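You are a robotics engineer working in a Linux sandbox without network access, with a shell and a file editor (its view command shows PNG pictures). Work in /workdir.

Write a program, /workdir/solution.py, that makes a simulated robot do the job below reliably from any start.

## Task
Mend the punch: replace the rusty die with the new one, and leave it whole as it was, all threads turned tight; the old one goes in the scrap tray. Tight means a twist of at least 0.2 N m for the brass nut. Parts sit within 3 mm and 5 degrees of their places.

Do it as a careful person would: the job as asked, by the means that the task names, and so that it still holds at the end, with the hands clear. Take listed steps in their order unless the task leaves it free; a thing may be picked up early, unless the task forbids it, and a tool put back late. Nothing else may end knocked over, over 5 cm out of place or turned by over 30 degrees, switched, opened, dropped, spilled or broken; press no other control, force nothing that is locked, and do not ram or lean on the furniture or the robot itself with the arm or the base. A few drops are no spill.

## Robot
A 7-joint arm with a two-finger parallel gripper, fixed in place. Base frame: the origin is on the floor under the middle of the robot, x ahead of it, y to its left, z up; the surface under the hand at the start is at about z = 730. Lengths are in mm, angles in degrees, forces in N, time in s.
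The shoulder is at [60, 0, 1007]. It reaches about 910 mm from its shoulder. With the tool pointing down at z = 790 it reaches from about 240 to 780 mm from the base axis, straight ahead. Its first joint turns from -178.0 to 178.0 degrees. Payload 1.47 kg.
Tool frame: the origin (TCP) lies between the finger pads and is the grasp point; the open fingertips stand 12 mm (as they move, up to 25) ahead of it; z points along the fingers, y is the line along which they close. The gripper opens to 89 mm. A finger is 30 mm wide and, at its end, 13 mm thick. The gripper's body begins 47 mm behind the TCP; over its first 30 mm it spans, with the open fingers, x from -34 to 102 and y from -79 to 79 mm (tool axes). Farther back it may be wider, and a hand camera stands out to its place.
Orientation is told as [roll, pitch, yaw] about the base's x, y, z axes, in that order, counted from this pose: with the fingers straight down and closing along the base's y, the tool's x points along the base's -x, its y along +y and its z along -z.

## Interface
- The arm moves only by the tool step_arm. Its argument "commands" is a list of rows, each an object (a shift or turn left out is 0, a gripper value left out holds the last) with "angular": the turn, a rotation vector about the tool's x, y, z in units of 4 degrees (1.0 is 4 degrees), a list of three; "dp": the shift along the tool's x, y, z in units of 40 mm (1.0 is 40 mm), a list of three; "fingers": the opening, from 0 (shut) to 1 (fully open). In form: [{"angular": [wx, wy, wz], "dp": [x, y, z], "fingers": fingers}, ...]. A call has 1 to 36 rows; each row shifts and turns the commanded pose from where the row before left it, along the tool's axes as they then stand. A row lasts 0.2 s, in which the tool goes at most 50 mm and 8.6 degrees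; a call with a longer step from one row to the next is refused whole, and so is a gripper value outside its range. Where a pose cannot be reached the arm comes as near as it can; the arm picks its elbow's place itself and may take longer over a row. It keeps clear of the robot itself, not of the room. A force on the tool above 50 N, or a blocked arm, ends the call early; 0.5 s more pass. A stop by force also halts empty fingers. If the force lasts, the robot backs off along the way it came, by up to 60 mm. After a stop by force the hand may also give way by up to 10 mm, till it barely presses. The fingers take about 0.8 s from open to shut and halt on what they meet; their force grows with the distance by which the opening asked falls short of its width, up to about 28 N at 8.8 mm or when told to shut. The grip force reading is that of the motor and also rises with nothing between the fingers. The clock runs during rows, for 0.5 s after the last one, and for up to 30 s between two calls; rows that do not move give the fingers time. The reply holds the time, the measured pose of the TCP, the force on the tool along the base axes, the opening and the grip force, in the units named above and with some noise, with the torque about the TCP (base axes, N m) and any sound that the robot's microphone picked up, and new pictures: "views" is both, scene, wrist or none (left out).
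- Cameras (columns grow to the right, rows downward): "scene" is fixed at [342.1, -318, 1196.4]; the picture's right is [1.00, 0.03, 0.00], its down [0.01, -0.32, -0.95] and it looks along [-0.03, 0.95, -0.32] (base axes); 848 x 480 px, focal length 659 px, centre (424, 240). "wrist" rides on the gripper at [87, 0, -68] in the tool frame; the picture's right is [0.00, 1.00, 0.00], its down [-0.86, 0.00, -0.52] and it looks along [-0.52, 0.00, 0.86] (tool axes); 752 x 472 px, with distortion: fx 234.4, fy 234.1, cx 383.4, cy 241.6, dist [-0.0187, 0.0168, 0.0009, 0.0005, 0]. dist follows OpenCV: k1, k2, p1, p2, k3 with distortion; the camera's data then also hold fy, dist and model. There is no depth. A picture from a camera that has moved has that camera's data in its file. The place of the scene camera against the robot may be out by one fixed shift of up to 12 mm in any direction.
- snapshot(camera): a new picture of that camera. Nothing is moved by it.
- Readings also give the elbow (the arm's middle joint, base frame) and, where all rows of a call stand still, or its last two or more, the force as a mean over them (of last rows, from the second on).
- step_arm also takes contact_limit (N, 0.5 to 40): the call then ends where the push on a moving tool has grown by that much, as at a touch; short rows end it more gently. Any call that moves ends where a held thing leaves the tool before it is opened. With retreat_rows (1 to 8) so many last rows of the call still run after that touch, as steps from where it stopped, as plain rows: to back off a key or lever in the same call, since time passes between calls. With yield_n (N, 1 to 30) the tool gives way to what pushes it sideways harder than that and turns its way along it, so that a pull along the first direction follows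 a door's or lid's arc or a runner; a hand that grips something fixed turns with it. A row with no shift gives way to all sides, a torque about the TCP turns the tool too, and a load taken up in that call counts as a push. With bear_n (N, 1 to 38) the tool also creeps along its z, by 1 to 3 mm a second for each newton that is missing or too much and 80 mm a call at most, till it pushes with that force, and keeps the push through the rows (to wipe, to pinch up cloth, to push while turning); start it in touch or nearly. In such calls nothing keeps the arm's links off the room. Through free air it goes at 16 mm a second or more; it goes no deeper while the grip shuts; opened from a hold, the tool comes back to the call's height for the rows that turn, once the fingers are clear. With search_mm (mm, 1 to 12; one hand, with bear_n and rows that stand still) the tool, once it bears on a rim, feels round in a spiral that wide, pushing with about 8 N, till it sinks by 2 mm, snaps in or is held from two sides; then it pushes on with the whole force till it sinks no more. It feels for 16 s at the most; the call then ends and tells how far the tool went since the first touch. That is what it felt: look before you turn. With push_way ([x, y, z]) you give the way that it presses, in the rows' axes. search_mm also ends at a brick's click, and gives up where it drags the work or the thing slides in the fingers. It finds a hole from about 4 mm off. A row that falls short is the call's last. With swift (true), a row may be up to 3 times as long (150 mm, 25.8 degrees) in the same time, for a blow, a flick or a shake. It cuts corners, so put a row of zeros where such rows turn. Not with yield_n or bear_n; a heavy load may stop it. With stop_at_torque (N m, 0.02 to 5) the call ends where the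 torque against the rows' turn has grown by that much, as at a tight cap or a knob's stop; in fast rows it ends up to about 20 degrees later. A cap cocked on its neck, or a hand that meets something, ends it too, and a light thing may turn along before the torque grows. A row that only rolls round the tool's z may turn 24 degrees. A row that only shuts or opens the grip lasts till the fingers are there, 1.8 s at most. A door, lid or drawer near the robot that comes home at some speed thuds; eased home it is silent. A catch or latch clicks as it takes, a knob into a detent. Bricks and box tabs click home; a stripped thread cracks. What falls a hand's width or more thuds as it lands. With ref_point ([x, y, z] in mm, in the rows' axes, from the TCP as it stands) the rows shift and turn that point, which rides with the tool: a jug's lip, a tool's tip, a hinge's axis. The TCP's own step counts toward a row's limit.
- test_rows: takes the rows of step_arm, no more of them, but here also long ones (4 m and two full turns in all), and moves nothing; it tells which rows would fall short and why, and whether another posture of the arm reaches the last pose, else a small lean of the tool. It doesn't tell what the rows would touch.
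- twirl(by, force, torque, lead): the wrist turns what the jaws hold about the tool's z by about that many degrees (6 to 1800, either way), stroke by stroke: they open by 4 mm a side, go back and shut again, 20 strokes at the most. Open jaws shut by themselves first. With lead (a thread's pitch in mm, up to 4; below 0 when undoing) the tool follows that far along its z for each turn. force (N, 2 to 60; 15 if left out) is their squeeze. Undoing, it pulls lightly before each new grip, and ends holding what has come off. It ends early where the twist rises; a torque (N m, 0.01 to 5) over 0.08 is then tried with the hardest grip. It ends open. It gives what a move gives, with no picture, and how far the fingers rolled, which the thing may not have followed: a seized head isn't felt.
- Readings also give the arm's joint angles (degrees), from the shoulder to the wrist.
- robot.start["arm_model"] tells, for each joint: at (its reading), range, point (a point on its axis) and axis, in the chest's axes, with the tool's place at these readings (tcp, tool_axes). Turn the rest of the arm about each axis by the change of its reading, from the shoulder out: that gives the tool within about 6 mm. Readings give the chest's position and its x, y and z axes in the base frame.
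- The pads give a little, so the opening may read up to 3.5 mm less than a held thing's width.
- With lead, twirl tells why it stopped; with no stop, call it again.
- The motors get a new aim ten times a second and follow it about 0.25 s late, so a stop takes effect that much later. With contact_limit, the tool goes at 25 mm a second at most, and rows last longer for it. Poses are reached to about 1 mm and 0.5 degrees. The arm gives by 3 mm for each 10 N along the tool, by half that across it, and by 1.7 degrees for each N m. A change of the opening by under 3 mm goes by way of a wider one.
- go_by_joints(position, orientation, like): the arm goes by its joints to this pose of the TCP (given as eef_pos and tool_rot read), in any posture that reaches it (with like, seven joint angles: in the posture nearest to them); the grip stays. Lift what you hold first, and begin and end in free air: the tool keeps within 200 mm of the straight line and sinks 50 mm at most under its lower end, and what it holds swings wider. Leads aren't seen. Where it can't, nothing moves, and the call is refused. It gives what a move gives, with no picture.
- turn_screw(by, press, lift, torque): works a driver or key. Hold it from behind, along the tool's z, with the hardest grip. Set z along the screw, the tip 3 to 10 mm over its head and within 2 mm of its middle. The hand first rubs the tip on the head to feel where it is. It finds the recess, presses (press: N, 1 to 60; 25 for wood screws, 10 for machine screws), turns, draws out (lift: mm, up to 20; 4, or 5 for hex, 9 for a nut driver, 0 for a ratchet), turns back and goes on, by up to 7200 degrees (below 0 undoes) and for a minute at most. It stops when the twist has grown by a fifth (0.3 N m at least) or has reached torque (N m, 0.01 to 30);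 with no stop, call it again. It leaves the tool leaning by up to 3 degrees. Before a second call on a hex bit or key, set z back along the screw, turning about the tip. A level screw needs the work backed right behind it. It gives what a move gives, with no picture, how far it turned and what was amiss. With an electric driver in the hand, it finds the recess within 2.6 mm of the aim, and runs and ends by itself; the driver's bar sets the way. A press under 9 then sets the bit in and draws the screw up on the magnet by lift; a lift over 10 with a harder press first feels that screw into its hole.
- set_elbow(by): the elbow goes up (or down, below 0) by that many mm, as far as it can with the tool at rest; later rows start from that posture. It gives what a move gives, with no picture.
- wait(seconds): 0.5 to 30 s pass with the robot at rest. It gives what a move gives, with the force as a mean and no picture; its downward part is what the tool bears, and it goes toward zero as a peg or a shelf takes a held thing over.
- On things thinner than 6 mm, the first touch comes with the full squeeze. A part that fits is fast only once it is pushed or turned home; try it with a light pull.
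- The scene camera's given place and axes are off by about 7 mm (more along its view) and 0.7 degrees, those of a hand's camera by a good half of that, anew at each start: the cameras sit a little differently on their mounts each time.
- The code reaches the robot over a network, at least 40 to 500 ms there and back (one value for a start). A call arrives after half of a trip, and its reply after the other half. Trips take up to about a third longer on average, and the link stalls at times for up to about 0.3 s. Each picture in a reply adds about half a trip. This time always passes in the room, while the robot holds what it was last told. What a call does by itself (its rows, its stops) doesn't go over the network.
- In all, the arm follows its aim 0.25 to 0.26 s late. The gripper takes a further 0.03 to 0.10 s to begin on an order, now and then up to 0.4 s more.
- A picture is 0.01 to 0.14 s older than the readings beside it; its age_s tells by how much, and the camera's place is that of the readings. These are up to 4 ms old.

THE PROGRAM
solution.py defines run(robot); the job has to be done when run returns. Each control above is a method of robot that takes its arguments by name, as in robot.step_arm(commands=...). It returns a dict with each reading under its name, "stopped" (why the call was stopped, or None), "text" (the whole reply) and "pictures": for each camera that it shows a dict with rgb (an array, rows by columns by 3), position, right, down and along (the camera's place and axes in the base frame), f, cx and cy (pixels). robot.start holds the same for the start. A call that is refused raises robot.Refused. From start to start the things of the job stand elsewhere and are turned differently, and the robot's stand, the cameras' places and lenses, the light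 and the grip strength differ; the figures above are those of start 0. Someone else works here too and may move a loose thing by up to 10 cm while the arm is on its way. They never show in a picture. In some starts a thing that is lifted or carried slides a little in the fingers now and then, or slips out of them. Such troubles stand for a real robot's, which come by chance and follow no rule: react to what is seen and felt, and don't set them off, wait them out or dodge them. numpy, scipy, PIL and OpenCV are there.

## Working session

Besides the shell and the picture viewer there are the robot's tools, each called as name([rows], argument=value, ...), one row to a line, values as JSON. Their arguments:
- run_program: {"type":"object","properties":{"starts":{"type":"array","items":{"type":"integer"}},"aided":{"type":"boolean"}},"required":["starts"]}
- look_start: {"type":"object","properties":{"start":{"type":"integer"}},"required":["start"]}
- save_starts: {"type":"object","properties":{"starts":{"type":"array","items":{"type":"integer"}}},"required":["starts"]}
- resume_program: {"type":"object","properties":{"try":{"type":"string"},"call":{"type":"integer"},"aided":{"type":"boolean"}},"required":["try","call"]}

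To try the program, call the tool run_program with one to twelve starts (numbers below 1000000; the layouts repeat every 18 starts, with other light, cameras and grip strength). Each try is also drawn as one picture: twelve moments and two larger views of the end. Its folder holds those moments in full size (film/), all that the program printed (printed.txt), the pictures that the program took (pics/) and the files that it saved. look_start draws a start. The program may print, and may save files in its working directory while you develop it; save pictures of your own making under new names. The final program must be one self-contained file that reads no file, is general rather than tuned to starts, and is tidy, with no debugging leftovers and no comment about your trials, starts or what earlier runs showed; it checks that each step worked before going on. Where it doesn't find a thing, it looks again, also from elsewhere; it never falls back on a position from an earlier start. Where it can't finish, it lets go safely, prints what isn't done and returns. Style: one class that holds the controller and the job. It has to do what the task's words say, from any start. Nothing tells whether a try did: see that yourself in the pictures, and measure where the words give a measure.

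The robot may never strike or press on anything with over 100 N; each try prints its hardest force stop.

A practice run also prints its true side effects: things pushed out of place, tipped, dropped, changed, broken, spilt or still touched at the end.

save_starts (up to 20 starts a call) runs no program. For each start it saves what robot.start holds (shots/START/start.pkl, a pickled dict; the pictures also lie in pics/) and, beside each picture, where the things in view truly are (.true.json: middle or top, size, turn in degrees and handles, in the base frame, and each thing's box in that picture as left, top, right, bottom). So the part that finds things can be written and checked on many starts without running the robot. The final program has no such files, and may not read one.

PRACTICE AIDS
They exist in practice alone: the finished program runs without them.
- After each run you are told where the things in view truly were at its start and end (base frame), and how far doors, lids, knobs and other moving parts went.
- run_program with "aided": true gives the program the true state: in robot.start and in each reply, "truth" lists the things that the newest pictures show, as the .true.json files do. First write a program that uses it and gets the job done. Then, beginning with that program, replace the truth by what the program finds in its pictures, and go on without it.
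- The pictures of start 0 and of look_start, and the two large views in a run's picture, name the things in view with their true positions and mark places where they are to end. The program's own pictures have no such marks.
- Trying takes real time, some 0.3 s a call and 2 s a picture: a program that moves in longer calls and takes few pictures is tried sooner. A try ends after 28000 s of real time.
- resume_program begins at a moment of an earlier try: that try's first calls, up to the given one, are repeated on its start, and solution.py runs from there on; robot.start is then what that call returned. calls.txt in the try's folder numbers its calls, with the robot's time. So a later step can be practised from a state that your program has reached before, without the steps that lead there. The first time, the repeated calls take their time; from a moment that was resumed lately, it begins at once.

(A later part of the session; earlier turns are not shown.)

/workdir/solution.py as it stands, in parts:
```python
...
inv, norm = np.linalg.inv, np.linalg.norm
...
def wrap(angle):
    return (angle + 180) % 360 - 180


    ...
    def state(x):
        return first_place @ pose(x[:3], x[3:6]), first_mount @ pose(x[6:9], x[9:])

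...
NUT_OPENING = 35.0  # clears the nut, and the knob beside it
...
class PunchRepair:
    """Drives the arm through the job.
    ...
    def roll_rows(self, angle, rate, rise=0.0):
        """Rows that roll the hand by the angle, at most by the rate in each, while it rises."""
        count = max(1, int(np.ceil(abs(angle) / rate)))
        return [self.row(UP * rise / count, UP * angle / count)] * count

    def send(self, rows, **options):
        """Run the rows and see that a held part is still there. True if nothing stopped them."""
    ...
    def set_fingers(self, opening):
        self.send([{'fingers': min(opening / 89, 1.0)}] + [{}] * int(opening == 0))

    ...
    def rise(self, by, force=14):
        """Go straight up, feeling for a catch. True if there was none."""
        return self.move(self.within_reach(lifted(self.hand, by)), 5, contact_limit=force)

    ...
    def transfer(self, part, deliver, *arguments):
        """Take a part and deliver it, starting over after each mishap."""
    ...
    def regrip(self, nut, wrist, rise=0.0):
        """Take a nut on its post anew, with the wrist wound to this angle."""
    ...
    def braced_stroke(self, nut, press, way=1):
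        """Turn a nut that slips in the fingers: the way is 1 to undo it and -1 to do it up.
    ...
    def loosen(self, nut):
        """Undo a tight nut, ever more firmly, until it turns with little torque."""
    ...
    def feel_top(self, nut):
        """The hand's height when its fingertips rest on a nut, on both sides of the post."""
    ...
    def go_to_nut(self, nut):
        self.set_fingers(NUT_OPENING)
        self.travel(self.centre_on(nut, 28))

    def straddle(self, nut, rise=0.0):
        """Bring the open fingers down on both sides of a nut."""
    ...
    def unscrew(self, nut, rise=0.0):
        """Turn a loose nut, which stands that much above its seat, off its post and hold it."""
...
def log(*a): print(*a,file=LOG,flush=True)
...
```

```bash
cd /workdir && cat exp_probe.py; echo ------; cat t19.py; echo ------; cat t20.py; echo -----; cat dev.py; echo ----; cat mk.py; echo ----; cat sm.py; ls runs | tail -15
```

```text
_inspect=PunchRepair.inspect
def _probe(self):
    _inspect(self)
    last=[[None,0.0],[None,0.0]]
    def ang(i):
        st=self.state; self.send([{}],views='wrist'); l=last[i]
        t=[t for t in self.state['truth'] if 'nut' in t['name'] and norm(np.array(t['centre'][:2])-self.nuts[i].home[:2,3])<9]
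        self.state=dict(self.state,stopped=st['stopped'])
        if t:
            if l[0] is not None: l[1]+=wrap(t[0]['yaw']-l[0])
            l[0]=t[0]['yaw']
        return l[1]
    for i in (1,0):
        nut=self.nuts[i]; self.go_to_nut(nut); ang(i); self.straddle(nut); out=[]
        for press in (20,28):
            self.braced_stroke(nut,press,-1); out.append(ang(i))
        log('PROBE','LR'[i],'braced on',out, [ (t['name'],t['centre'],t.get('tilt')) for t in self.state['truth'] if 'head' in t['name']])
        self.set_fingers(NUT_OPENING); self.rise(28)
    for i in (1,0):
        nut=self.nuts[i]; self.go_to_nut(nut); ang(i); self.straddle(nut)
        self.loosen(nut); a=ang(i)
        while a<130:
            self.regrip(nut,110); self.send(self.roll_rows(min(100,135-a),10)); a=ang(i)
        out=[]
        for s in range(2):
            self.regrip(nut,-90)
            for k in range(11):
                self.send(self.roll_rows(-9,3)); t=self.state['torque'][2]; out.append('%.0f:%.2f'%(ang(i),t))
        log('PROBE','LR'[i],' '.join(out))
        self.set_fingers(NUT_OPENING); self.rise(28)
PunchRepair.inspect=_probe
------
import sys,glob,re
for r in sorted(sum([glob.glob(f'runs/{p}*') for p in sys.argv[1:]],[])):
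    out=[];side=None
    for l in open(r+'/log.txt'):
        m=re.search(r'tighten n(36|12) \((\S+?),.* F (\S+) (\S+) (\S+) Tz (\S+)',l)
        if m:
            s='L' if float(m.group(2))<0 else 'R'
            if s!=side: out.append('| '+s); side=s
            st=re.search(r'STOP row (\d+)',l)
            out.append('S'+st.group(1) if st else ('(%s)' if m.group(1)=='12' else '%s')%m.group(6))
    tops=[float(l.split()[2]) for l in open(r+'/log.txt') if re.search(r'> feel_top \d',l)]
    print(r[5:],' '.join(out[:34]),tops[:2],tops[2:])
------
import pickle,sys,glob,numpy as np
def wrap(a): return (a+180)%360-180
for r in sorted(sum([glob.glob(f'runs/{p}*') for p in sys.argv[1:]],[])):
    S=pickle.load(open(r+'/shots.pkl','rb')); P=S[-1]['punch']
    k0=max([i for i,s in enumerate(S) if 'inspect' in s['tag']],default=6)
    if r.endswith('211'): print([t for t in S[k0+1]['truth'] if 'nut' in t['name'] or 'head' in t['name']])
    for side in (-50,50):
        home=(P@[side,0,0,1])[:2]; a=0;last=None;rows=[]
        for s in S[k0:]:
            t=[t for t in s['truth'] if 'nut' in t['name'] and np.linalg.norm(np.array(t['centre'][:2])-home)<9]
            if not t: continue
            t=t[0]
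            if last is not None: a+=wrap(t['yaw']-last)
            last=t['yaw']; rows.append((a,t['centre'][2],*t['foot_top_z']))
        rows=np.array(rows); out=[]
        for c in (1,2,3):
            for z in sorted(set(rows[:,c])): out.append('%d:[%d,%d]'%(z,rows[rows[:,c]==z,0].min(),rows[rows[:,c]==z,0].max()))
            out.append('|')
        print(r[5:],side,*out)
-----


# ======== development logging (not part of the final program) ========
import pickle, sys, traceback, time
LOG=open('log.txt','w'); SHOTS=[]; CALLS=[0]; SNAP={}
def _ps(T): return 'None' if T is None else '(%.1f,%.1f,%.1f|%.1f,t%.1f)'%(*T[:3,3],yaw_of(T),norm(lean_of(T)))
def _rel(job,T): return _ps(T if job.punch is None or T is None else inv(job.punch)@T)
def log(*a): print(*a,file=LOG,flush=True)
def _stack(): return '.'.join([f.name for f in traceback.extract_stack() if hasattr(PunchRepair,f.name) and f.name not in('run','send','follow','transfer','move','steps')][-3:])
class Spy:
    def __init__(s,r): s.r=r; s.start=r.start; s.Refused=r.Refused; s.job=None
    def step_arm(s,**k):
        o=s.r.step_arm(**k); CALLS[0]+=1; j=s.job; j.state=o
        log('#%d'%CALLS[0],o['clock'],_stack(),'n%d'%len(k['commands']),_rel(j,j.hand),'F',*o.get('mean force',o['force']),'Tz',o['torque'][2],'w',o['gripper_width'],'q13',round(o['joint angles'][0]),round(o['joint angles'][2]),'q7',round(o['joint angles'][6]),('STOP '+o['stopped'].split('; the comm')[0][:110].replace('stopped in ','').replace('the force on the tool changed by as much as was asked','touch')) if o['stopped'] else '',*[x[:200] for x in o['text'].split('\n') if x.startswith(('sound','heard','search','felt','it ')) or 'microphone' in x])
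        if 'wrist' in (o.get('pictures') or {}):
            p=dict(o['pictures']['wrist']); SHOTS.append({'tag':'%d %s'%(CALLS[0],_stack()),'cam':'wrist','pic':p,'truth':o.get('truth'),'eef_pos':o['eef_pos'],'tool_rot':o['tool_rot'],'w':o['gripper_width'],'mount':j.mount,'punch':j.punch,'light':j.light,'hold':j.hold if j.held else None})
            log('  PIC',len(SHOTS)-1,*[t['name'].replace('punch ','').replace('stripper ','').replace('brass ','')+_rel(j,level(*t['centre'][:2],t.get('foot_top_z',t['centre'][2:])[0],t['yaw'])).replace('t0.0','t%s'%t.get('tilt')) for t in o.get('truth') or [] if 'centre' in t and t['name'] not in('leaflet',) and norm(np.array(t['centre'][:2])-o['eef_pos'][:2])<(100 if 'around' in _stack() else 30)])
        return o
    def set_elbow(s,**k):
        o=s.r.set_elbow(**k); CALLS[0]+=1; j=s.job; j.state=o; log('#%d'%CALLS[0],o['clock'],_stack(),'ELBOW',k,_rel(j,j.hand),o['joint angles'],o['elbow'],o['stopped'],o['text'].split('clock')[0][:200]); return o
    def __getattr__(s,n): return getattr(s.r,n)
def _wrap(name,fmt):
    f=getattr(PunchRepair,name)
    def g(self,*a,**k):
        o=f(self,*a,**k); log('  >',name,fmt(self,a,o)); return o
    setattr(PunchRepair,name,g)
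_wrap('survey',lambda j,a,o:(len(o),j.light,_ps(j.punch),np.round([*j.mount[:3,3],*rotation_of(j.mount)],2).tolist()))
_wrap('detect',lambda j,a,o:(a[1].name,a[4:],_rel(j,o.place),round(float(o.score),2)))
_wrap('measure_hold',lambda j,a,o:(_ps(j.hold),_rel(j,j.hand@j.hold)))
_wrap('approach',lambda j,a,o:(a[0].name,_rel(j,a[0].place)))
_wrap('look_around',lambda j,a,o:(a[0].name,_rel(j,o.place),round(float(o.score),2)))
_wrap('best_grip',lambda j,a,o:(a[0].name,_rel(j,o[0]),o[1],'hold',_ps(inv(o[0])@a[0].place),np.round(j.best_pitch(a[0].shape,inv(o[0])@a[0].place),1).tolist(),'crowd %.1f'%j.crowding(o[0],o[1]+12,a[0])))
_wrap('free_spot',lambda j,a,o:_rel(j,o))
_wrap('feel_top',lambda j,a,o:round(o-730,2))
_wrap('recover',lambda j,a,o:str(a[0]))
for _n in ('resting_fit','fit'):
    def _mk(f,n):
        def g(*a,**k):
            o=f(*a,**k); c=sys._getframe(1).f_code.co_name
            if c in ('approach','insert','measure_hold','survey','inspect','check'): log('  >',n,c,_rel(JOB[0],o.place),round(float(o.score),2))
            return o
        return g
    globals()[_n]=_mk(globals()[_n],_n)
JOB=[None]
STATES={}; RESUME=None
#RESUME
_SH=dict(BASE=BASE,GUIDES=GUIDES,CHUTE=CHUTE,NUT=NUT,HEAD=HEAD,PAD=PAD,NEW_DIE=NEW_DIE,RUSTY_DIE=RUSTY_DIE,TRAY=TRAY)
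def _save(j,k):
    for t in j.things: t.key=[n for n,v in _SH.items() if v is t.shape][0]
    STATES[k]=(CALLS[0],pickle.dumps({a:b for a,b in vars(j).items() if a not in('robot','state')})); log('== step',k,'at call',CALLS[0])
def run(robot):
    s=Spy(robot); first=0
    if RESUME:
        import base64,zlib
        first,CALLS[0],blob=pickle.loads(zlib.decompress(base64.b64decode(RESUME)))
        j=PunchRepair.__new__(PunchRepair); j.__dict__.update(pickle.loads(blob)); j.robot=s; j.state=robot.start
        for t in j.things: t.shape=_SH[t.key]
        for t in j.nuts: t.__dict__.setdefault('seated',730+81+24.8)
    else: j=PunchRepair(s)
    s.job=JOB[0]=j; st=j.steps()
    PunchRepair.steps=lambda self:[(n,(lambda k=k,f=f:(_save(j,k),f()))) for k,(n,f) in enumerate(st) if k>=first]
    try: j.run()
    except Exception: traceback.print_exc(file=sys.stdout)
    finally:
        for x in SHOTS: x['pic']['rgb']=cv2.imencode('.png',x['pic']['rgb'])[1]
        pickle.dump(SHOTS,open('shots.pkl','wb')); pickle.dump(STATES,open('states.pkl','wb'))
        if j.things: cv2.imwrite('map.png',np.dstack([j.wood*255,np.clip(j.clutter-730,0,255),np.clip((j.height_at(j.map_points(),0)-730)*2.8,0,255)]).astype(np.uint8)[::-1])
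----
import sys,pickle,base64,zlib,ast
d=open('dev.py').read()
if len(sys.argv)>2:
    k=int(sys.argv[2]); c,b=pickle.load(open(f'runs/{sys.argv[1]}/states.pkl','rb'))[k]; print('resume at call',c)
    d=d.replace('#RESUME','RESUME=%r'%base64.b64encode(zlib.compress(pickle.dumps((k,c,b)))))
s=open('p1.py').read()+open('p2.py').read()+('' if sys.argv[1:]==['final'] else d); ast.parse(s); open('solution.py','w').write(s)
----
import sys,glob,re
for r in sorted(glob.glob(f'runs/{sys.argv[1]}*')):
    L=open(r+'/log.txt').read().split('\n')
    t=' '.join('S' if 'STOP' in l else '-' for l in L if re.search(r'tighten n36',l))
    tops=[float(l.split()[2]) for l in L if re.search(r'> feel_top \d',l)]
    holds=[re.sub(r'\.0','',l.split("'")[1]) for l in L if "measure_hold ('" in l]
    odd=[h for h in holds if abs(float(h[1:].split(',')[0]))>2.5 or float(h.split('t')[1][:-1])>3]
    fm=max((sum(float(x)**2 for x in m.groups())**.5,l[:60]) for l in L for m in [re.search(r' F (\S+) (\S+) (\S+) Tz',l)] if m and 'braced' not in l)
    low=[l.strip()[2:60] for l in L if re.search(r'> (resting_)?fit (approach|insert|inspect|survey)',l) and float(l.split()[-1])<0.8]
    print(r[5:],'|',t,'|',tops[:2],len(tops),'| braced',sum('braced_stroke n3' in l for l in L),'| Fmax %.0f %s'%(fm[0],fm[1].split()[2]),'|',odd,low)
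    n=0
    for l in L:
        if l.startswith('#'): n=l.split()[0]
        if '> recover' in l or 'passed its limit' in l or 'blocked' in l or 'microphone' in l or 'sound' in l or ('STOP' in l and not re.search('touch|torque grew',l)): print('    ',n,l[:220])
045_start207
045_start211
045_start214
045_start216
045_start218
046_start204
046_start206
046_start207
046_start211
046_start212
046_start214
046_start215
046_start216
046_start218
046_start220
```

```bash
cd /workdir && python t19.py 046; python t20.py 046; grep -h PROBE runs/046_start214/log.txt runs/046_start207/log.txt runs/046_start218/log.txt runs/046_start204/log.txt; cat runs/046_start214/printed.txt | tail -30; ls runs/046_start214
```

```text
046_start204 | L -0.02 S22 (0.22) | R 0.16 S14 (0.05) | L S5 (0.28) | R S3 (0.24) [106.2, 106.3] [113.5, 108.2, 106.8, 106.5, 113.6, 108.2, 106.9, 106.7]
046_start206 | L 0.09 S9 (0.22) | R 0.07 S10 (0.04) | L S3 (0.16) | R S6 (0.21) [106.1, 106.1] [113.7, 107.8, 106.8, 106.4, 113.6, 108.1, 106.6, 106.4]
046_start207 | L 0.11 S12 (0.25) | R 0.05 S35 (0.24) | L S4 (0.19) | R S17 (0.3) [106.0, 106.2] [113.6, 108.0, 106.6, 106.3, 113.6, 108.2, 106.6]
046_start211 | L 0.26 S7 (0.14) | R 0.14 S11 (0.13) | L S2 (0.24) | R S7 (0.31) [106.0, 106.1] [113.4, 108.0, 106.7, 106.1, 113.6, 108.2, 106.4]
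046_start212 | L 0.05 0.14 S13 (0.31) | R 0.23 S9 (0.05) | L S5 (0.28) | R S5 (0.21) [106.1, 106.1] [113.5, 108.1, 106.5, 113.4, 108.1, 106.7, 106.4]
046_start214 | L S7 (0.2) | R S9 (0.16) | L S6 (0.26) | R S9 (0.21) [105.9, 106.1] [113.5, 107.8, 106.8, 106.5, 105.6, 113.6, 108.1, 106.7, 106.3]
046_start215 | L S31 (0.03) | R S36 (-0.01) | L S3 (0.29) | R S3 (0.23) [106.0, 106.1] [113.6, 107.8, 106.8, 106.3, 113.5, 108.2, 106.6, 106.5]
046_start216 | L 0.18 S8 (0.15) | R 0.2 S13 (0.17) | L S2 (0.19) | R S3 (0.33) [106.1, 106.2] [113.5, 108.1, 106.6, 106.6, 106.2, 113.8, 107.8, 106.9, 106.6]
046_start218 | L 0.01 S31 (0.15) | R 0.14 S27 (0.28) | L S4 (0.44) | R S9 (0.28) [106.2, 106.2] [113.7, 107.9, 106.8, 106.4, 113.6, 108.2, 106.6]
046_start220 | L 0.03 0.01 S24 (0.09) | R S26 (0.02) | L S7 (0.03) | R S3 (0.21) [106.3, 106.0] [113.6, 108.2, 106.6, 113.6, 107.9, 106.6, 106.3]
046_start204 -50 803:[-1,72] 804:[81,135] | 796:[-1,135] | 811:[-1,135] |
046_start204 50 803:[-24,26] 804:[34,135] | 796:[-24,135] | 811:[-24,135] |
046_start206 -50 803:[-5,64] 804:[72,135] | 796:[-5,135] | 811:[-5,135] |
046_start206 50 803:[-18,24] 804:[33,135] | 796:[-18,135] | 811:[-18,135] |
046_start207 -50 803:[0,72] 804:[81,135] | 796:[0,135] | 811:[0,135] |
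046_start207 50 803:[-23,15] 804:[23,135] | 796:[-23,135] | 811:[-23,135] |
[{'name': 'punch head', 'centre': [268.0, 396.0, 795.0], 'size': [128.0, 44.0, 45.0], 'yaw': -45.0, 'tilt': 0, 'foot_top_z': [773.0, 818.0]}, {'name': 'brass nut', 'centre': [233.0, 431.0, 803.0], 'size': [27.0, 27.0, 15.0], 'yaw': 66.0, 'tilt': 0, 'foot_top_z': [796.0, 811.0]}, {'name': 'brass nut', 'centre': [304.0, 361.0, 803.0], 'size': [27.0, 27.0, 15.0], 'yaw': -120.0, 'tilt': 0, 'foot_top_z': [796.0, 811.0]}]
046_start211 -50 803:[-5,69] 804:[78,135] | 796:[-5,135] | 811:[-5,135] |
046_start211 50 803:[-21,29] 804:[37,137] | 796:[-21,137] | 811:[-21,137] |
046_start212 -50 803:[-2,63] 804:[72,135] | 796:[-2,135] | 811:[-2,135] |
046_start212 50 803:[-20,29] 804:[36,134] | 796:[-20,134] | 811:[-20,134] |
046_start214 -50 803:[-3,87] 804:[95,142] | 796:[-3,142] | 811:[-3,142] |
046_start214 50 803:[-17,-16] 804:[0,136] | 796:[-17,136] | 811:[-17,136] |
046_start215 -50 803:[-2,69] 804:[77,140] | 796:[-2,140] | 811:[-2,140] |
046_start215 50 803:[-21,28] 804:[35,135] | 796:[-21,135] | 811:[-21,135] |
046_start216 -50 803:[-4,74] 804:[83,136] | 796:[-4,136] | 811:[-4,136] |
046_start216 50 803:[-27,26] 804:[34,148] | 796:[-27,148] | 811:[-27,148] |
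046_start218 -50 803:[-21,81] 804:[90,135] | 796:[-21,135] | 811:[-21,135] |
046_start218 50 803:[-3,0] 804:[-180,-45] 805:[-36,135] | 796:[-3,0] 797:[-180,99] 798:[108,135] | 811:[-3,0] 812:[-180,99] 813:[108,135] |
046_start220 -50 803:[-5,62] 804:[71,134] | 796:[-5,134] | 811:[-5,134] |
046_start220 50 803:[-16,29] 804:[37,135] | 796:[-16,135] | 811:[-16,135] |
PROBE R braced on [-17.0, -17.0] [('punch head', [420.0, 190.0, 795.0], 0)]
PROBE L braced on [-2.0, -3.0] [('punch head', [420.0, 190.0, 795.0], 0)]
PROBE R 129:0.07 120:0.03 112:0.10 103:0.08 94:0.18 86:0.16 77:0.18 69:0.18 60:0.11 52:0.25 44:0.21 43:0.18 35:0.23 27:0.29 19:0.24 17:0.16 17:0.06 17:0.18 12:0.30 11:0.18 11:0.02 10:0.13
PROBE L 132:0.05 123:-0.04 114:-0.06 105:0.03 95:-0.02 87:-0.01 78:0.05 68:0.03 59:0.15 50:0.23 42:0.26 41:0.20 41:0.15 41:0.01 40:0.24 38:0.09 38:0.09 38:-0.06 37:0.25 37:0.18 37:0.07 37:0.19
PROBE R braced on [-21.0, -23.0] [('punch head', [420.0, 290.0, 795.0], 0)]
PROBE L braced on [0.0, 0.0] [('punch head', [419.0, 290.0, 795.0], 0)]
PROBE R 127:0.04 118:0.07 109:-0.02 101:0.06 92:0.09 83:0.13 74:0.09 65:0.12 56:0.10 48:0.15 40:0.15 38:0.16 31:0.25 23:0.22 15:0.17 10:0.19 10:0.07 10:0.05 9:0.23 4:0.22 4:0.13 4:0.02
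PROBE L 126:0.01 117:0.01 108:0.10 99:0.03 90:0.02 81:0.03 72:0.05 63:0.05 54:0.13 51:0.08 51:-0.01 51:0.01 49:0.12 41:0.15 35:0.32 34:0.11 34:0.01 34:0.11 33:0.16 33:0.07 33:0.02 33:0.20
PROBE R braced on [-3.0, -3.0] [('punch head', [163.0, 501.0, 795.0], 0)]
PROBE L braced on [-5.0, -8.0] [('punch head', [163.0, 501.0, 795.0], 0)]
PROBE R 126:0.05 117:0.07 108:0.06 99:0.01 89:0.04 80:0.07 71:0.04 62:0.05 53:0.07 44:0.06 35:0.05 26:0.04 17:0.00 8:0.01 -1:0.04 -10:0.04 -19:0.01 -27:0.06 -36:0.02 -45:0.03 -54:0.05 -63:0.05
PROBE L 126:0.02 117:0.02 108:-0.01 99:0.04 90:0.01 81:0.00 72:0.04 63:0.04 54:0.03 45:0.03 36:0.01 27:0.03 18:0.03 9:0.09 1:0.18 -7:0.24 -14:0.22 -19:0.29 -20:0.15 -20:0.06 -20:0.28 -21:0.28
PROBE R braced on [-13.0, -24.0] [('punch head', [198.0, 537.0, 795.0], 0)]
PROBE L braced on [-1.0, -1.0] [('punch head', [198.0, 537.0, 795.0], 0)]
PROBE R 126:0.07 118:0.09 114:0.01 108:0.07 100:0.12 92:0.05 83:0.09 74:0.14 66:0.17 57:0.18 48:0.20 48:0.07 43:0.19 34:0.25 26:0.26 18:0.26 10:0.29 4:0.21 4:0.14 4:-0.01 3:0.32 1:0.07
PROBE L 126:0.03 117:0.03 108:0.03 100:0.02 90:0.03 81:0.03 72:0.06 63:0.08 54:0.10 46:0.17 39:0.26 36:0.24 30:0.34 30:0.16 30:0.08 30:0.19 29:0.24 29:0.11 29:0.09 29:0.24 29:0.17 29:0.04
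Trying again: the pad slipped out of the fingers.
The punch has its new die, and the rusty one is in the scrap tray.
calls.txt
film
film.png
log.txt
map.png
pics
printed.txt
shots.pkl
solution.py
states.pkl
```

```bash
cd /workdir && cat > exp_bal.py <<'EOF'

_last=[[None,0.0,0],[None,0.0,0]]
def _ang(self,i):
    st=self.state; self.send([{}],views='wrist'); l=_last[i]; SHOTS.pop()
    t=[t for t in self.state['truth'] if 'nut' in t['name'] and norm(np.array(t['centre'][:2])-self.nuts[i].home[:2,3])<9]
    self.state=dict(self.state,stopped=st['stopped'])
    if t:
        if l[0] is not None: l[1]+=wrap(t[0]['yaw']-l[0])
        l[0]=t[0]['yaw']; l[2]='%d%d'%(t[0]['centre'][2]%10,t[0]['foot_top_z'][0]%10)
    return l[1]
def _curve(self,i,tag,limit,most=40,step=9):
    nut=self.nuts[i]; self.go_to_nut(nut); _ang(self,i); self.straddle(nut); out=[]; z=None; n=0; done=False
    while n<most and not done:
        self.regrip(nut,-120); self.send([{}]); t0=self.state['torque'][2]; out.append('[%.2f]'%t0); a0=_ang(self,i); slow=0
        for k in range(20):
            self.send(self.roll_rows(-step,3)); t=self.state['torque'][2]; a=_ang(self,i); n+=1
            if _last[i][2]!=z: z=_last[i][2]; out.append('<z%s>'%z)
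            out.append('%.0f:%.2f'%(a,t)); slow+=abs(a-a0)<step/3 and k>0; a0=a
            if t>limit or slow>=2: done=True
            if done or n>=most: break
    self.set_fingers(NUT_OPENING); out.append('end %.0f'%_ang(self,i)); self.rise(28)
    log('PROBE',tag,'LR'[i],' '.join(out))
def _back(self,i,by):
    nut=self.nuts[i]; self.go_to_nut(nut); _ang(self,i); self.straddle(nut)
    self.regrip(nut,90); self.send(self.roll_rows(by,5)); self.set_fingers(NUT_OPENING); log('PROBE back','LR'[i],_ang(self,i),_last[i][2]); self.rise(28)
def _bare(self):
    nut=self.nuts[0]; s=nut.seated; nut.seated=s+0.4
    self.transfer(nut,self.screw_on); _curve(self,0,'bare',0.2,44,12)
    log('PROBE bare top',self.feel_top(nut)-s)
    self.straddle(nut); self.loosen(nut); self.unscrew(nut); self.transfer(nut,self.park)
    _last[0][:]=[None,0.0,0]; self.nuts[1].seated+=0.7
def _tn(self):
    _curve(self,0,'tilt',0.16); _back(self,0,70)
    _curve(self,1,'level',0.16,50); _curve(self,0,'level',0.16,step=6); _curve(self,1,'full',0.5,step=6); _curve(self,0,'full',0.5,step=6); _curve(self,1,'again',0.5,step=6)
    for i in (1,0):
        nut=self.nuts[i]; self.go_to_nut(nut); out=[_ang(self,i)]; self.straddle(nut)
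        for press in (20,28):
            self.braced_stroke(nut,press,-1); out.append(_ang(self,i))
        log('PROBE braced','LR'[i],out); self.set_fingers(NUT_OPENING); self.rise(28)
PunchRepair.tighten_nuts=_tn
_steps=PunchRepair.steps
def _st(self):
    s=_steps(self); return s[:4]+[('bare',lambda:_bare(self))]+s[4:]
PunchRepair.steps=_st
EOF
python mk.py && cat exp_bal.py >> solution.py && python -c "import ast;ast.parse(open('solution.py').read())"
```

```text
(no output)
```

run_program(starts=[204,206,207,211,214,218], aided=true)

```text
start 204: the program ran to its end; ended at 2290 s after 1218 calls; force stops 1, the hardest at 50 N; side effects: none; picture: runs/047_start204/film.png
truly, at the start (base frame, mm): die middle [461.0, 437.0, 739.0], turned -70.0 degrees; stripper pad middle [198.0, 537.0, 777.0], turned -45.0 degrees; punch head middle [198.0, 537.0, 795.0], turned -45.0 degrees; brass nut middle [163.0, 573.0, 803.0], turned -45.0 degrees; brass nut middle [233.0, 502.0, 803.0], turned -45.0 degrees; rusty die middle [198.0, 537.0, 761.0], turned -45.0 degrees; scrap tray top [99.0, 792.0, 734.0], turned -45.0 degrees; scrap tray middle [99.0, 792.0, 745.0], turned -45.0 degrees
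truly, at the end (base frame, mm): die middle [198.0, 538.0, 761.0], turned -45.0 degrees; stripper pad middle [198.0, 538.0, 777.0], turned -45.0 degrees; punch head middle [198.0, 538.0, 795.0], turned -45.0 degrees; brass nut middle [163.0, 573.0, 803.0], turned -150.0 degrees; brass nut middle [233.0, 502.0, 803.0], turned -147.0 degrees; rusty die middle [100.0, 800.0, 743.0], turned -133.0 degrees; scrap tray top [99.0, 792.0, 734.0], turned -45.0 degrees; leaflet middle [432.0, 707.0, 863.0], turned -47.0 degrees; scrap tray middle [99.0, 792.0, 745.0], turned -45.0 degrees
Trying again: the head slipped out of the fingers.
Trying again: the head slipped out of the fingers.
The punch has its new die, and the rusty one is in the scrap tray.

start 206: the program ran to its end; ended at 1798 s after 1082 calls; force stops 0; side effects: none; picture: runs/047_start206/film.png
truly, at the start (base frame, mm): die middle [201.0, 321.0, 739.0], turned -84.0 degrees; stripper pad middle [233.0, 431.0, 777.0], turned -45.0 degrees; punch head middle [233.0, 431.0, 795.0], turned -45.0 degrees; brass nut middle [198.0, 467.0, 803.0], turned -45.0 degrees; brass nut middle [269.0, 396.0, 803.0], turned -45.0 degrees; rusty die middle [233.0, 431.0, 761.0], turned -45.0 degrees; scrap tray top [134.0, 686.0, 734.0], turned -45.0 degrees
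truly, at the end (base frame, mm): die middle [233.0, 432.0, 761.0], turned -44.0 degrees; stripper pad middle [233.0, 432.0, 777.0], turned -45.0 degrees; punch head middle [233.0, 432.0, 795.0], turned -45.0 degrees; brass nut middle [198.0, 467.0, 803.0], turned 74.0 degrees; brass nut middle [269.0, 396.0, 803.0], turned -143.0 degrees; rusty die middle [135.0, 687.0, 743.0], turned -135.0 degrees; scrap tray top [134.0, 686.0, 734.0], turned -45.0 degrees; scrap tray middle [134.0, 686.0, 745.0], turned -45.0 degrees; leaflet middle [469.0, 694.0, 863.0], turned -44.0 degrees
The punch has its new die, and the rusty one is in the scrap tray.

start 207: the program ran to its end; ended at 1819 s after 1204 calls; force stops 0; side effects: none; picture: runs/047_start207/film.png
truly, at the start (base frame, mm): die middle [528.0, 103.0, 739.0], turned -151.0 degrees; stripper pad middle [420.0, 290.0, 777.0], turned -90.0 degrees; punch head middle [420.0, 290.0, 795.0], turned -90.0 degrees; brass nut middle [420.0, 340.0, 803.0], turned -90.0 degrees; brass nut middle [420.0, 240.0, 803.0], turned -90.0 degrees; rusty die middle [420.0, 290.0, 761.0], turned -90.0 degrees; scrap tray top [558.0, 238.0, 734.0], turned -174.0 degrees; scrap tray middle [558.0, 238.0, 745.0], turned -174.0 degrees; leaflet middle [774.0, 333.0, 863.0], turned -86.0 degrees
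truly, at the end (base frame, mm): die middle [420.0, 289.0, 761.0], turned -90.0 degrees; stripper pad middle [420.0, 291.0, 777.0], turned -90.0 degrees; punch head middle [420.0, 290.0, 795.0], turned -90.0 degrees; brass nut middle [420.0, 340.0, 803.0], turned 180.0 degrees; brass nut middle [420.0, 240.0, 803.0], turned 115.0 degrees; rusty die middle [559.0, 240.0, 743.0], turned -84.0 degrees; scrap tray top [558.0, 238.0, 734.0], turned -174.0 degrees; scrap tray middle [558.0, 238.0, 745.0], turned -174.0 degrees; leaflet middle [774.0, 333.0, 863.0], turned -86.0 degrees
The punch has its new die, and the rusty one is in the scrap tray.

start 211: the program ran to its end; ended at 1656 s after 1181 calls; force stops 0; side effects: none; picture: runs/047_start211/film.png
truly, at the start (base frame, mm): die middle [350.0, 171.0, 739.0], turned 73.0 degrees; stripper pad middle [269.0, 396.0, 777.0], turned -45.0 degrees; punch head middle [269.0, 396.0, 795.0], turned -45.0 degrees; brass nut middle [233.0, 431.0, 803.0], turned -45.0 degrees; brass nut middle [304.0, 361.0, 803.0], turned -45.0 degrees; rusty die middle [269.0, 396.0, 761.0], turned -45.0 degrees; scrap tray top [170.0, 651.0, 734.0], turned -45.0 degrees; leaflet middle [448.0, 719.0, 863.0], turned -52.0 degrees
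truly, at the end (base frame, mm): die middle [269.0, 396.0, 761.0], turned -45.0 degrees; stripper pad middle [269.0, 396.0, 777.0], turned -45.0 degrees; punch head middle [269.0, 396.0, 795.0], turned -45.0 degrees; brass nut middle [233.0, 431.0, 803.0], turned 74.0 degrees; brass nut middle [304.0, 361.0, 803.0], turned -156.0 degrees; rusty die middle [170.0, 650.0, 743.0], turned -135.0 degrees; scrap tray top [170.0, 651.0, 734.0], turned -45.0 degrees; scrap tray middle [170.0, 651.0, 745.0], turned -45.0 degrees; leaflet middle [448.0, 719.0, 863.0], turned -52.0 degrees
The punch has its new die, and the rusty one is in the scrap tray.

start 214: the program ran to its end; ended at 1747 s after 1192 calls; force stops 0; side effects: none; picture: runs/047_start214/film.png
truly, at the start (base frame, mm): die middle [488.0, -33.0, 739.0], turned 80.0 degrees; stripper pad middle [420.0, 190.0, 777.0], turned -90.0 degrees; punch head middle [420.0, 190.0, 795.0], turned -90.0 degrees; brass nut middle [420.0, 240.0, 803.0], turned -90.0 degrees; brass nut middle [420.0, 140.0, 803.0], turned -90.0 degrees; rusty die middle [420.0, 190.0, 761.0], turned -90.0 degrees; scrap tray top [530.0, 440.0, 734.0], turned -90.0 degrees; scrap tray middle [530.0, 440.0, 745.0], turned -90.0 degrees
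truly, at the end (base frame, mm): die middle [420.0, 189.0, 761.0], turned -90.0 degrees; stripper pad middle [421.0, 190.0, 777.0], turned -90.0 degrees; punch head middle [420.0, 190.0, 795.0], turned -90.0 degrees; brass nut middle [420.0, 240.0, 803.0], turned -173.0 degrees; brass nut middle [420.0, 140.0, 803.0], turned 165.0 degrees; rusty die middle [532.0, 440.0, 743.0], turned 180.0 degrees; scrap tray top [530.0, 440.0, 734.0], turned -90.0 degrees; leaflet middle [651.0, 90.0, 863.0], turned -85.0 degrees; scrap tray middle [530.0, 440.0, 745.0], turned -90.0 degrees
The punch has its new die, and the rusty one is in the scrap tray.

start 218: the program ran to its end; ended at 1570 s after 1155 calls; force stops 0; side effects: none; picture: runs/047_start218/film.png
truly, at the start (base frame, mm): die middle [340.0, 408.0, 739.0], turned -115.0 degrees; stripper pad middle [163.0, 502.0, 777.0], turned -45.0 degrees; punch head middle [163.0, 502.0, 795.0], turned -45.0 degrees; brass nut middle [127.0, 537.0, 803.0], turned -45.0 degrees; brass nut middle [198.0, 467.0, 803.0], turned -45.0 degrees; rusty die middle [163.0, 502.0, 761.0], turned -45.0 degrees; scrap tray top [63.0, 757.0, 734.0], turned -45.0 degrees
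truly, at the end (base frame, mm): die middle [163.0, 502.0, 761.0], turned -46.0 degrees; stripper pad middle [163.0, 503.0, 777.0], turned -45.0 degrees; punch head middle [163.0, 502.0, 795.0], turned -45.0 degrees; brass nut middle [127.0, 537.0, 803.0], turned 88.0 degrees; brass nut middle [198.0, 467.0, 803.0], turned -154.0 degrees; rusty die middle [63.0, 760.0, 743.0], turned -135.0 degrees; scrap tray top [64.0, 757.0, 734.0], turned -45.0 degrees; leaflet middle [416.0, 669.0, 863.0], turned -56.0 degrees; scrap tray middle [64.0, 757.0, 745.0], turned -45.0 degrees
The punch has its new die, and the rusty one is in the scrap tray.
```

```bash
cd /workdir; for r in runs/047*; do echo == $r; grep -h PROBE $r/log.txt; done; python sm.py 047 | cut -c1-260
```

```text
== runs/047_start204
PROBE bare L [0.02] <z47> -13:-0.01 -25:0.06 -37:0.02 -49:0.02 -61:-0.01 -73:-0.01 -85:0.01 <z46> -97:0.01 -109:0.01 -121:0.06 -134:0.02 -146:0.04 -158:0.01 -170:0.02 -182:-0.04 -194:0.02 -206:0.02 -218:0.02 -230:0.05 -242:0.04 [0.03] <z36> -253:0.20 -260:0.21 end -260
PROBE bare top -0.10000000000002274
PROBE tilt L [0.01] <z47> -9:0.06 -18:0.04 -26:0.06 -35:0.00 -44:0.02 -52:0.03 -61:0.06 -67:-0.03 -76:0.02 -84:-0.01 -94:0.03 <z46> -102:0.03 -112:0.04 -120:0.03 -129:0.03 -138:0.05 -147:0.04 -156:0.00 -165:0.03 -174:0.02 [0.04] -183:0.00 -193:0.04 -201:-0.02 -210:-0.02 -220:-0.02 -229:0.02 -238:-0.01 <z36> -247:0.03 -256:0.02 -266:0.02 -275:0.06 -284:0.06 -293:0.01 -302:0.05 -311:0.17 end -311
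PROBE back L -241.0 36
PROBE level R [-0.02] <z47> -9:0.00 -18:0.05 -27:0.07 -36:0.00 -45:0.02 -54:-0.02 -63:0.02 -72:0.05 <z46> -81:0.04 -90:0.00 -99:0.00 -108:-0.02 -117:0.02 -126:0.05 -135:0.03 -144:0.01 -153:-0.02 -162:0.00 -171:0.01 -180:-0.02 [0.00] -189:-0.04 -198:0.03 -207:0.01 -216:-0.03 -225:0.01 <z36> -235:0.09 -243:0.00 -252:0.10 -261:0.17 end -261
PROBE level L [-0.03] <z36> -244:0.04 -249:0.04 -254:0.11 -260:0.09 -265:0.14 -270:0.16 -275:0.19 end -275
PROBE full R [-0.09] <z36> -265:0.22 -269:0.25 -271:0.29 -271:0.20 -271:0.14 end -271
PROBE full L [0.01] <z36> -275:0.06 -275:-0.10 -275:0.24 end -276
PROBE again R [-0.03] <z36> -271:0.12 -271:0.29 -272:0.28 end -272
PROBE braced R [-272.0, -289.0, -301.0]
PROBE braced L [-275.0, -292.0, -310.0]
== runs/047_start206
PROBE bare L [0.04] <z46> -12:0.01 -24:0.01 -36:0.01 -48:0.02 -61:0.03 -72:0.01 -84:0.04 -96:0.00 -109:0.04 -121:-0.01 -133:0.05 <z36> -145:0.22 end -145
PROBE bare top 0.20000000000004547
PROBE tilt L [0.05] <z46> -9:0.01 -18:-0.03 -27:0.01 -36:0.04 -45:0.03 -54:0.05 -63:0.04 -72:-0.04 -81:0.07 <z36> -90:0.03 -99:0.02 -109:0.07 -117:-0.01 -126:0.05 -136:0.01 -144:0.05 -153:0.07 -162:0.13 -171:0.23 end -171
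PROBE back L -118.0 36
PROBE level R [0.02] <z47> -8:0.02 -17:-0.01 -26:0.00 -35:0.00 -44:0.07 -53:0.03 -62:0.00 -71:0.02 -80:0.00 -89:0.03 <z46> -98:0.05 -106:0.01 -115:0.03 -124:0.04 -133:0.06 -142:0.00 -151:0.00 -160:0.04 -169:-0.03 -178:0.01 [0.04] -187:-0.01 -196:-0.01 -205:0.02 -214:-0.03 -223:0.02 -232:0.04 <z36> -242:0.06 -251:0.10 -260:0.14 -269:0.12 -277:0.25 end -277
PROBE level L [-0.01] <z36> -124:0.24 end -124
PROBE full R [0.03] <z36> -277:-0.01 -277:0.04 -278:0.25 end -278
PROBE full L [0.03] <z36> -130:0.29 -130:0.19 -130:0.18 end -130
PROBE again R [-0.06] <z36> -278:-0.02 -279:0.26 -283:0.27 -286:0.27 -286:0.21 end -286
PROBE braced R [-286.0, -302.0, -313.0]
PROBE braced L [-130.0, -142.0, -150.0]
== runs/047_start207
PROBE bare L [-0.03] <z46> -12:-0.01 -24:0.04 -37:0.01 -48:0.05 -61:0.03 -72:0.03 -85:0.04 -97:0.02 -109:0.12 <z36> -120:0.16 -124:0.11 -124:-0.01 -125:0.28 end -124
PROBE bare top -0.10000000000002274
PROBE tilt L [0.03] <z47> -9:0.03 -18:0.06 <z46> -27:0.02 -37:0.02 -47:0.03 -56:0.03 -66:-0.01 -75:-0.02 -84:-0.02 -93:0.00 -102:0.02 -111:0.02 -120:0.01 -129:0.06 -138:0.01 -148:0.06 -156:0.04 -165:-0.01 <z36> -175:-0.02 -183:0.01 [0.03] -193:0.03 -201:0.05 -211:0.07 -220:0.04 -229:0.12 -238:0.12 -247:0.13 -249:0.13 -249:0.03 end -249
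PROBE back L -178.0 36
PROBE level R [0.02] <z47> -9:0.01 -19:0.05 -28:0.03 -37:0.01 -46:0.02 -56:0.03 -64:0.00 -74:0.00 -83:0.01 -92:0.04 <z46> -101:-0.01 -111:0.01 -120:0.06 -130:0.02 -139:0.04 -148:0.05 -157:0.03 -167:0.02 -176:0.00 -185:0.05 [0.03] -194:0.04 -204:0.00 -213:0.01 -222:0.00 -230:0.03 -240:0.01 <z36> -249:0.04 -258:0.10 -267:0.15 -275:0.16 -282:0.20 end -282
PROBE level L [0.02] <z36> -184:0.09 -190:0.16 -192:0.12 -193:0.06 -193:0.06 end -193
PROBE full R [-0.03] <z36> -282:0.12 -284:0.27 -286:0.15 -286:0.15 -286:0.06 end -286
PROBE full L [-0.05] <z36> -193:-0.07 -194:0.11 -199:0.25 -204:0.23 -207:0.21 -207:0.10 end -207
PROBE again R [-0.03] <z36> -286:-0.03 -286:0.11 -286:0.12 end -286
PROBE braced R [-286.0, -295.0, -304.0]
PROBE braced L [-207.0, -215.0, -221.0]
== runs/047_start211
PROBE bare L [-0.03] <z57> -12:0.05 <z47> -24:0.04 -36:0.01 -47:0.02 -59:0.02 -71:0.01 -83:0.05 -95:0.04 -107:0.05 -119:0.01 -131:0.06 -143:0.01 -155:0.01 <z46> -167:0.02 -179:0.04 -191:0.01 -203:0.03 -215:0.01 -227:0.00 -238:0.03 [0.00] -251:0.02 -263:0.03 -275:0.04 -287:0.03 -299:0.03 <z36> -311:0.15 -322:0.27 end -322
PROBE bare top -0.20000000000004547
PROBE tilt L [0.03] <z47> -9:0.04 -18:0.01 -27:0.02 -36:0.04 -44:0.01 -53:0.00 -63:0.03 -71:0.02 <z46> -81:0.05 -90:0.04 -98:-0.02 -107:-0.04 -116:0.05 -124:0.04 -134:0.03 -143:0.03 -151:0.04 -160:0.03 -169:0.06 -178:0.00 [0.02] -187:-0.02 -196:0.02 -205:0.01 -214:0.01 -222:-0.01 <z36> -232:0.04 -241:0.06 -250:-0.01 -259:0.03 -267:0.05 -277:0.04 -286:0.08 -295:0.11 -303:0.17 end -303
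PROBE back L -234.0 36
PROBE level R [-0.01] <z47> -9:0.00 -18:0.01 -27:0.05 -36:0.00 -45:0.00 -54:0.05 -63:0.03 -72:0.02 -80:0.00 -89:0.08 <z46> -98:-0.01 -107:0.02 -116:0.05 -125:-0.03 -134:0.01 -143:0.01 -151:0.04 -160:0.03 -169:0.03 -179:0.02 [-0.02] -188:0.02 -197:0.03 -206:0.00 -215:0.00 -224:0.01 -233:0.02 <z36> -242:0.04 -250:0.08 -259:0.05 -268:0.09 -277:0.14 -284:0.27 end -285
PROBE level L [0.00] <z36> -240:0.11 -246:0.17 end -246
PROBE full R [-0.02] <z36> -285:0.22 -285:0.14 -285:-0.07 end -285
PROBE full L [0.00] <z36> -251:0.12 -253:0.09 -253:0.07 -253:0.17 end -253
PROBE again R [0.00] <z36> -285:0.17 -285:0.15 -285:-0.02 end -285
PROBE braced R [-285.0, -307.0, -318.0]
PROBE braced L [-253.0, -272.0, -281.0]
== runs/047_start214
PROBE bare L [0.01] <z47> -12:0.08 -24:0.04 -36:0.01 -49:0.03 -60:0.00 -73:0.00 <z46> -85:0.03 -97:0.04 -109:0.05 -121:0.00 -133:0.03 -145:0.00 -157:0.01 -170:0.05 -181:0.07 -194:0.03 -206:0.00 -218:-0.03 <z36> -230:0.23 end -230
PROBE bare top -0.10000000000002274
PROBE tilt L [0.03] <z47> -9:0.05 <z46> -18:0.05 -27:0.06 -36:0.01 -45:0.00 -54:0.02 -63:0.02 -72:-0.02 -81:0.05 -90:0.02 -99:0.04 -107:0.04 -116:0.02 -125:0.03 -134:0.02 -143:0.03 -151:0.00 <z36> -160:0.04 -169:0.04 -178:0.04 [-0.01] -186:0.04 -195:0.05 -204:0.02 -213:0.02 -222:0.08 -228:0.02 -232:0.09 -239:0.07 -247:0.17 end -247
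PROBE back L -186.0 36
PROBE level R [-0.02] <z47> -9:0.04 -17:0.04 -27:0.02 -35:0.04 -44:0.04 -53:0.08 -62:-0.04 -71:0.00 -80:0.00 -89:0.01 -97:0.06 -107:0.02 -115:-0.01 -124:0.01 -133:0.06 -142:0.02 <z46> -151:0.03 -160:0.02 -168:0.03 -177:0.01 [0.01] -187:-0.01 -196:0.06 -204:0.04 -213:0.02 -222:0.03 -231:0.02 -240:0.01 -248:0.03 -257:0.03 -266:0.05 -275:0.00 -283:0.04 -292:-0.01 <z36> -300:0.08 -303:0.04 -311:0.11 -319:0.14 -327:0.24 end -327
PROBE level L [0.02] <z36> -187:0.13 -187:0.05 -187:0.05 end -187
PROBE full R [0.00] <z36> -327:0.07 -327:0.19 -332:0.20 -337:0.26 -339:0.22 -339:0.16 end -339
PROBE full L [0.00] <z36> -187:0.10 -187:0.06 -187:0.01 end -187
PROBE again R [0.02] <z36> -339:0.18 -339:0.04 -339:0.10 end -339
PROBE braced R [-339.0, -357.0, -367.0]
PROBE braced L [-187.0, -203.0, -210.0]
== runs/047_start218
PROBE bare L [-0.01] <z46> -12:0.01 -24:-0.01 -35:0.03 -48:0.03 -60:0.08 -71:-0.02 -83:0.03 -95:0.01 -107:0.05 -119:0.02 -131:-0.04 -143:0.02 <z36> -155:0.13 -166:0.32 end -166
PROBE bare top 0.20000000000004547
PROBE tilt L [0.00] <z47> -9:0.02 -18:0.00 -27:0.03 <z46> -36:0.03 -45:0.02 -54:0.01 -63:0.05 -72:0.03 -81:0.00 -89:0.03 -98:0.05 -107:0.05 -116:0.04 -125:0.01 -134:-0.02 -143:0.04 -152:-0.02 -161:0.02 -170:0.06 <z36> -179:0.00 [-0.02] -188:0.04 -197:0.08 -206:0.04 -215:0.02 -223:0.03 -233:0.03 -242:0.06 -250:0.07 -259:0.15 -263:0.13 -266:0.17 end -266
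PROBE back L -196.0 36
PROBE level R [-0.03] <z57> -9:0.03 -18:0.03 -27:0.05 -36:0.03 <z47> -45:0.00 -54:0.02 -62:0.03 -72:0.03 -80:-0.02 -90:0.01 -98:0.01 -108:0.03 -117:0.01 -125:0.02 -134:0.00 -143:0.01 -153:-0.02 -162:0.02 -170:0.05 -179:0.04 [0.00] <z46> -188:-0.01 -197:-0.01 -206:0.02 -215:-0.02 -224:0.01 -233:0.02 -242:0.00 -251:0.01 -260:0.04 -269:0.03 -278:0.03 -287:0.04 -296:0.07 -305:0.03 -314:0.05 -323:0.02 <z36> -331:0.04 -340:0.08 -349:0.12 -354:0.04 [0.01] -361:0.17 end -361
PROBE level L [-0.01] <z36> -197:0.15 -203:0.08 -208:0.13 -213:0.26 end -213
PROBE full R [-0.03] <z36> -366:0.23 -367:0.14 -367:0.13 end -367
PROBE full L [0.15] <z36> -216:0.29 -216:0.19 -216:0.14 end -216
PROBE again R [0.07] <z36> -372:0.32 -373:0.20 -373:0.09 end -373
PROBE braced R [-373.0, -400.0, -414.0]
PROBE braced L [-216.0, -237.0, -239.0]
047_start204 |  | [106.2, 106.0] 14 | braced 5 | Fmax 7 n3 | [] []
     #499 #499 976.6 enter.hover.travel n18 (1.1,-1.2,120.3|-180.0,t0.1) F 1.2 0.4 -0.1 Tz 0.02 w 0.1 q13 104 -32 q7 109 STOP row 18: the held thing left the tool
     #501   > recover the head slipped out of the fingers
     #520 #520 1104.2 search.look_around.travel n36 (116.6,-18.0,86.0|26.6,t0.4) F -0.9 -1.0 1.3 Tz 0.01 w 9.6 q13 54 11 q7 -93 STOP row 31: the force on the tool passed its limit at 50 N (the readings are from after the stop)
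     #575 #575 1270.4 enter.hover.travel n18 (153.4,-3.1,81.7|-45.4,t0.5) F -0.5 -0.1 -1.0 Tz 0.0 w 0.1 q13 17 44 q7 -12 STOP row 8: the held thing left the tool
     #577   > recover the head slipped out of the fingers
047_start206 |  | [105.9, 106.1] 16 | braced 5 | Fmax 5 n3 | [] []
047_start207 |  | [106.1, 106.0] 16 | braced 8 | Fmax 10 screw_on.push_home.lower | ['(2.6,0.2,-25|0.2,t0.2)'] []
047_start211 |  | [106.2, 106.0] 15 | braced 5 | Fmax 7 unscrew | [] []
     #493 #493 796.9 insert.push_home n3 (-0.1,-0.4,48.5|180.0,t1.4) F 0.12 0.29 3.27 Tz -0.03 w 50.1 q13 32 29 q7 116 STOP row 3: it sank and bears again, or is held from two sides
     #532 #532 870.0 insert.push_home n3 (1.3,-0.5,78.5|180.0,t0.4) F -0.04 -0.03 3.74 Tz 0.0 w 43.9 q13 32 30 q7 115 STOP row 3: it sank and bears again, or is held from two sides
     #649 #649 1049.3 screw_on.push_home n3 (50.3,0.6,99.8|67.0,t0.5) F 0.13 -1.75 2.02 Tz 0.01 w 27.0 q13 34 22 q7 -142 STOP row 3: it sank and bears again, or is held from two sides
047_start214 |  | [106.1, 106.2] 15 | braced 7 | Fmax 13 screw_on | [] ['resting_fit approach (-0.0,-0.1,22.0|0.1,t0.0) 0.78']
     #500 #500 828.8 insert.push_home n3 (0.5,-0.7,49.2|-0.3,t0.3) F -1.02 -0.91 3.73 Tz 0.01 w 50.1 q13 32 -4 q7 -63 STOP row 3: it sank and bears again, or is held from two sides
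     #518 #518 864.5 insert.push_home n3 (1.7,-0.2,66.0|-0.2,t0.4) F -1.15 -0.7 2.01 Tz -0.03 w 49.9 q13 29 -1 q7 -62 STOP row 3: it sank and bears again, or is held from two sides
     #537 #537 897.8 insert.push_home n3 (0.5,-0.9,79.0|-0.1,t0.3) F -0.71 -1.49 0.47 Tz -0.02 w 44.1 q13 26 2 q7 -63 STOP row 3: it sank and bears again, or is held from two sides
     #560 #560 936.7 screw_on.push_home n3 (-49.3,-0.6,102.0|88.0,t0.6) F -0.11 0.18 2.99 Tz -0.04 w 25.7 q13 24 10 q7 -144 STOP row 3: it sank and bears again, or is held from two sides
047_start218 |  | [106.0, 106.1] 14 | braced 5 | Fmax 6 n3 | [] []
```

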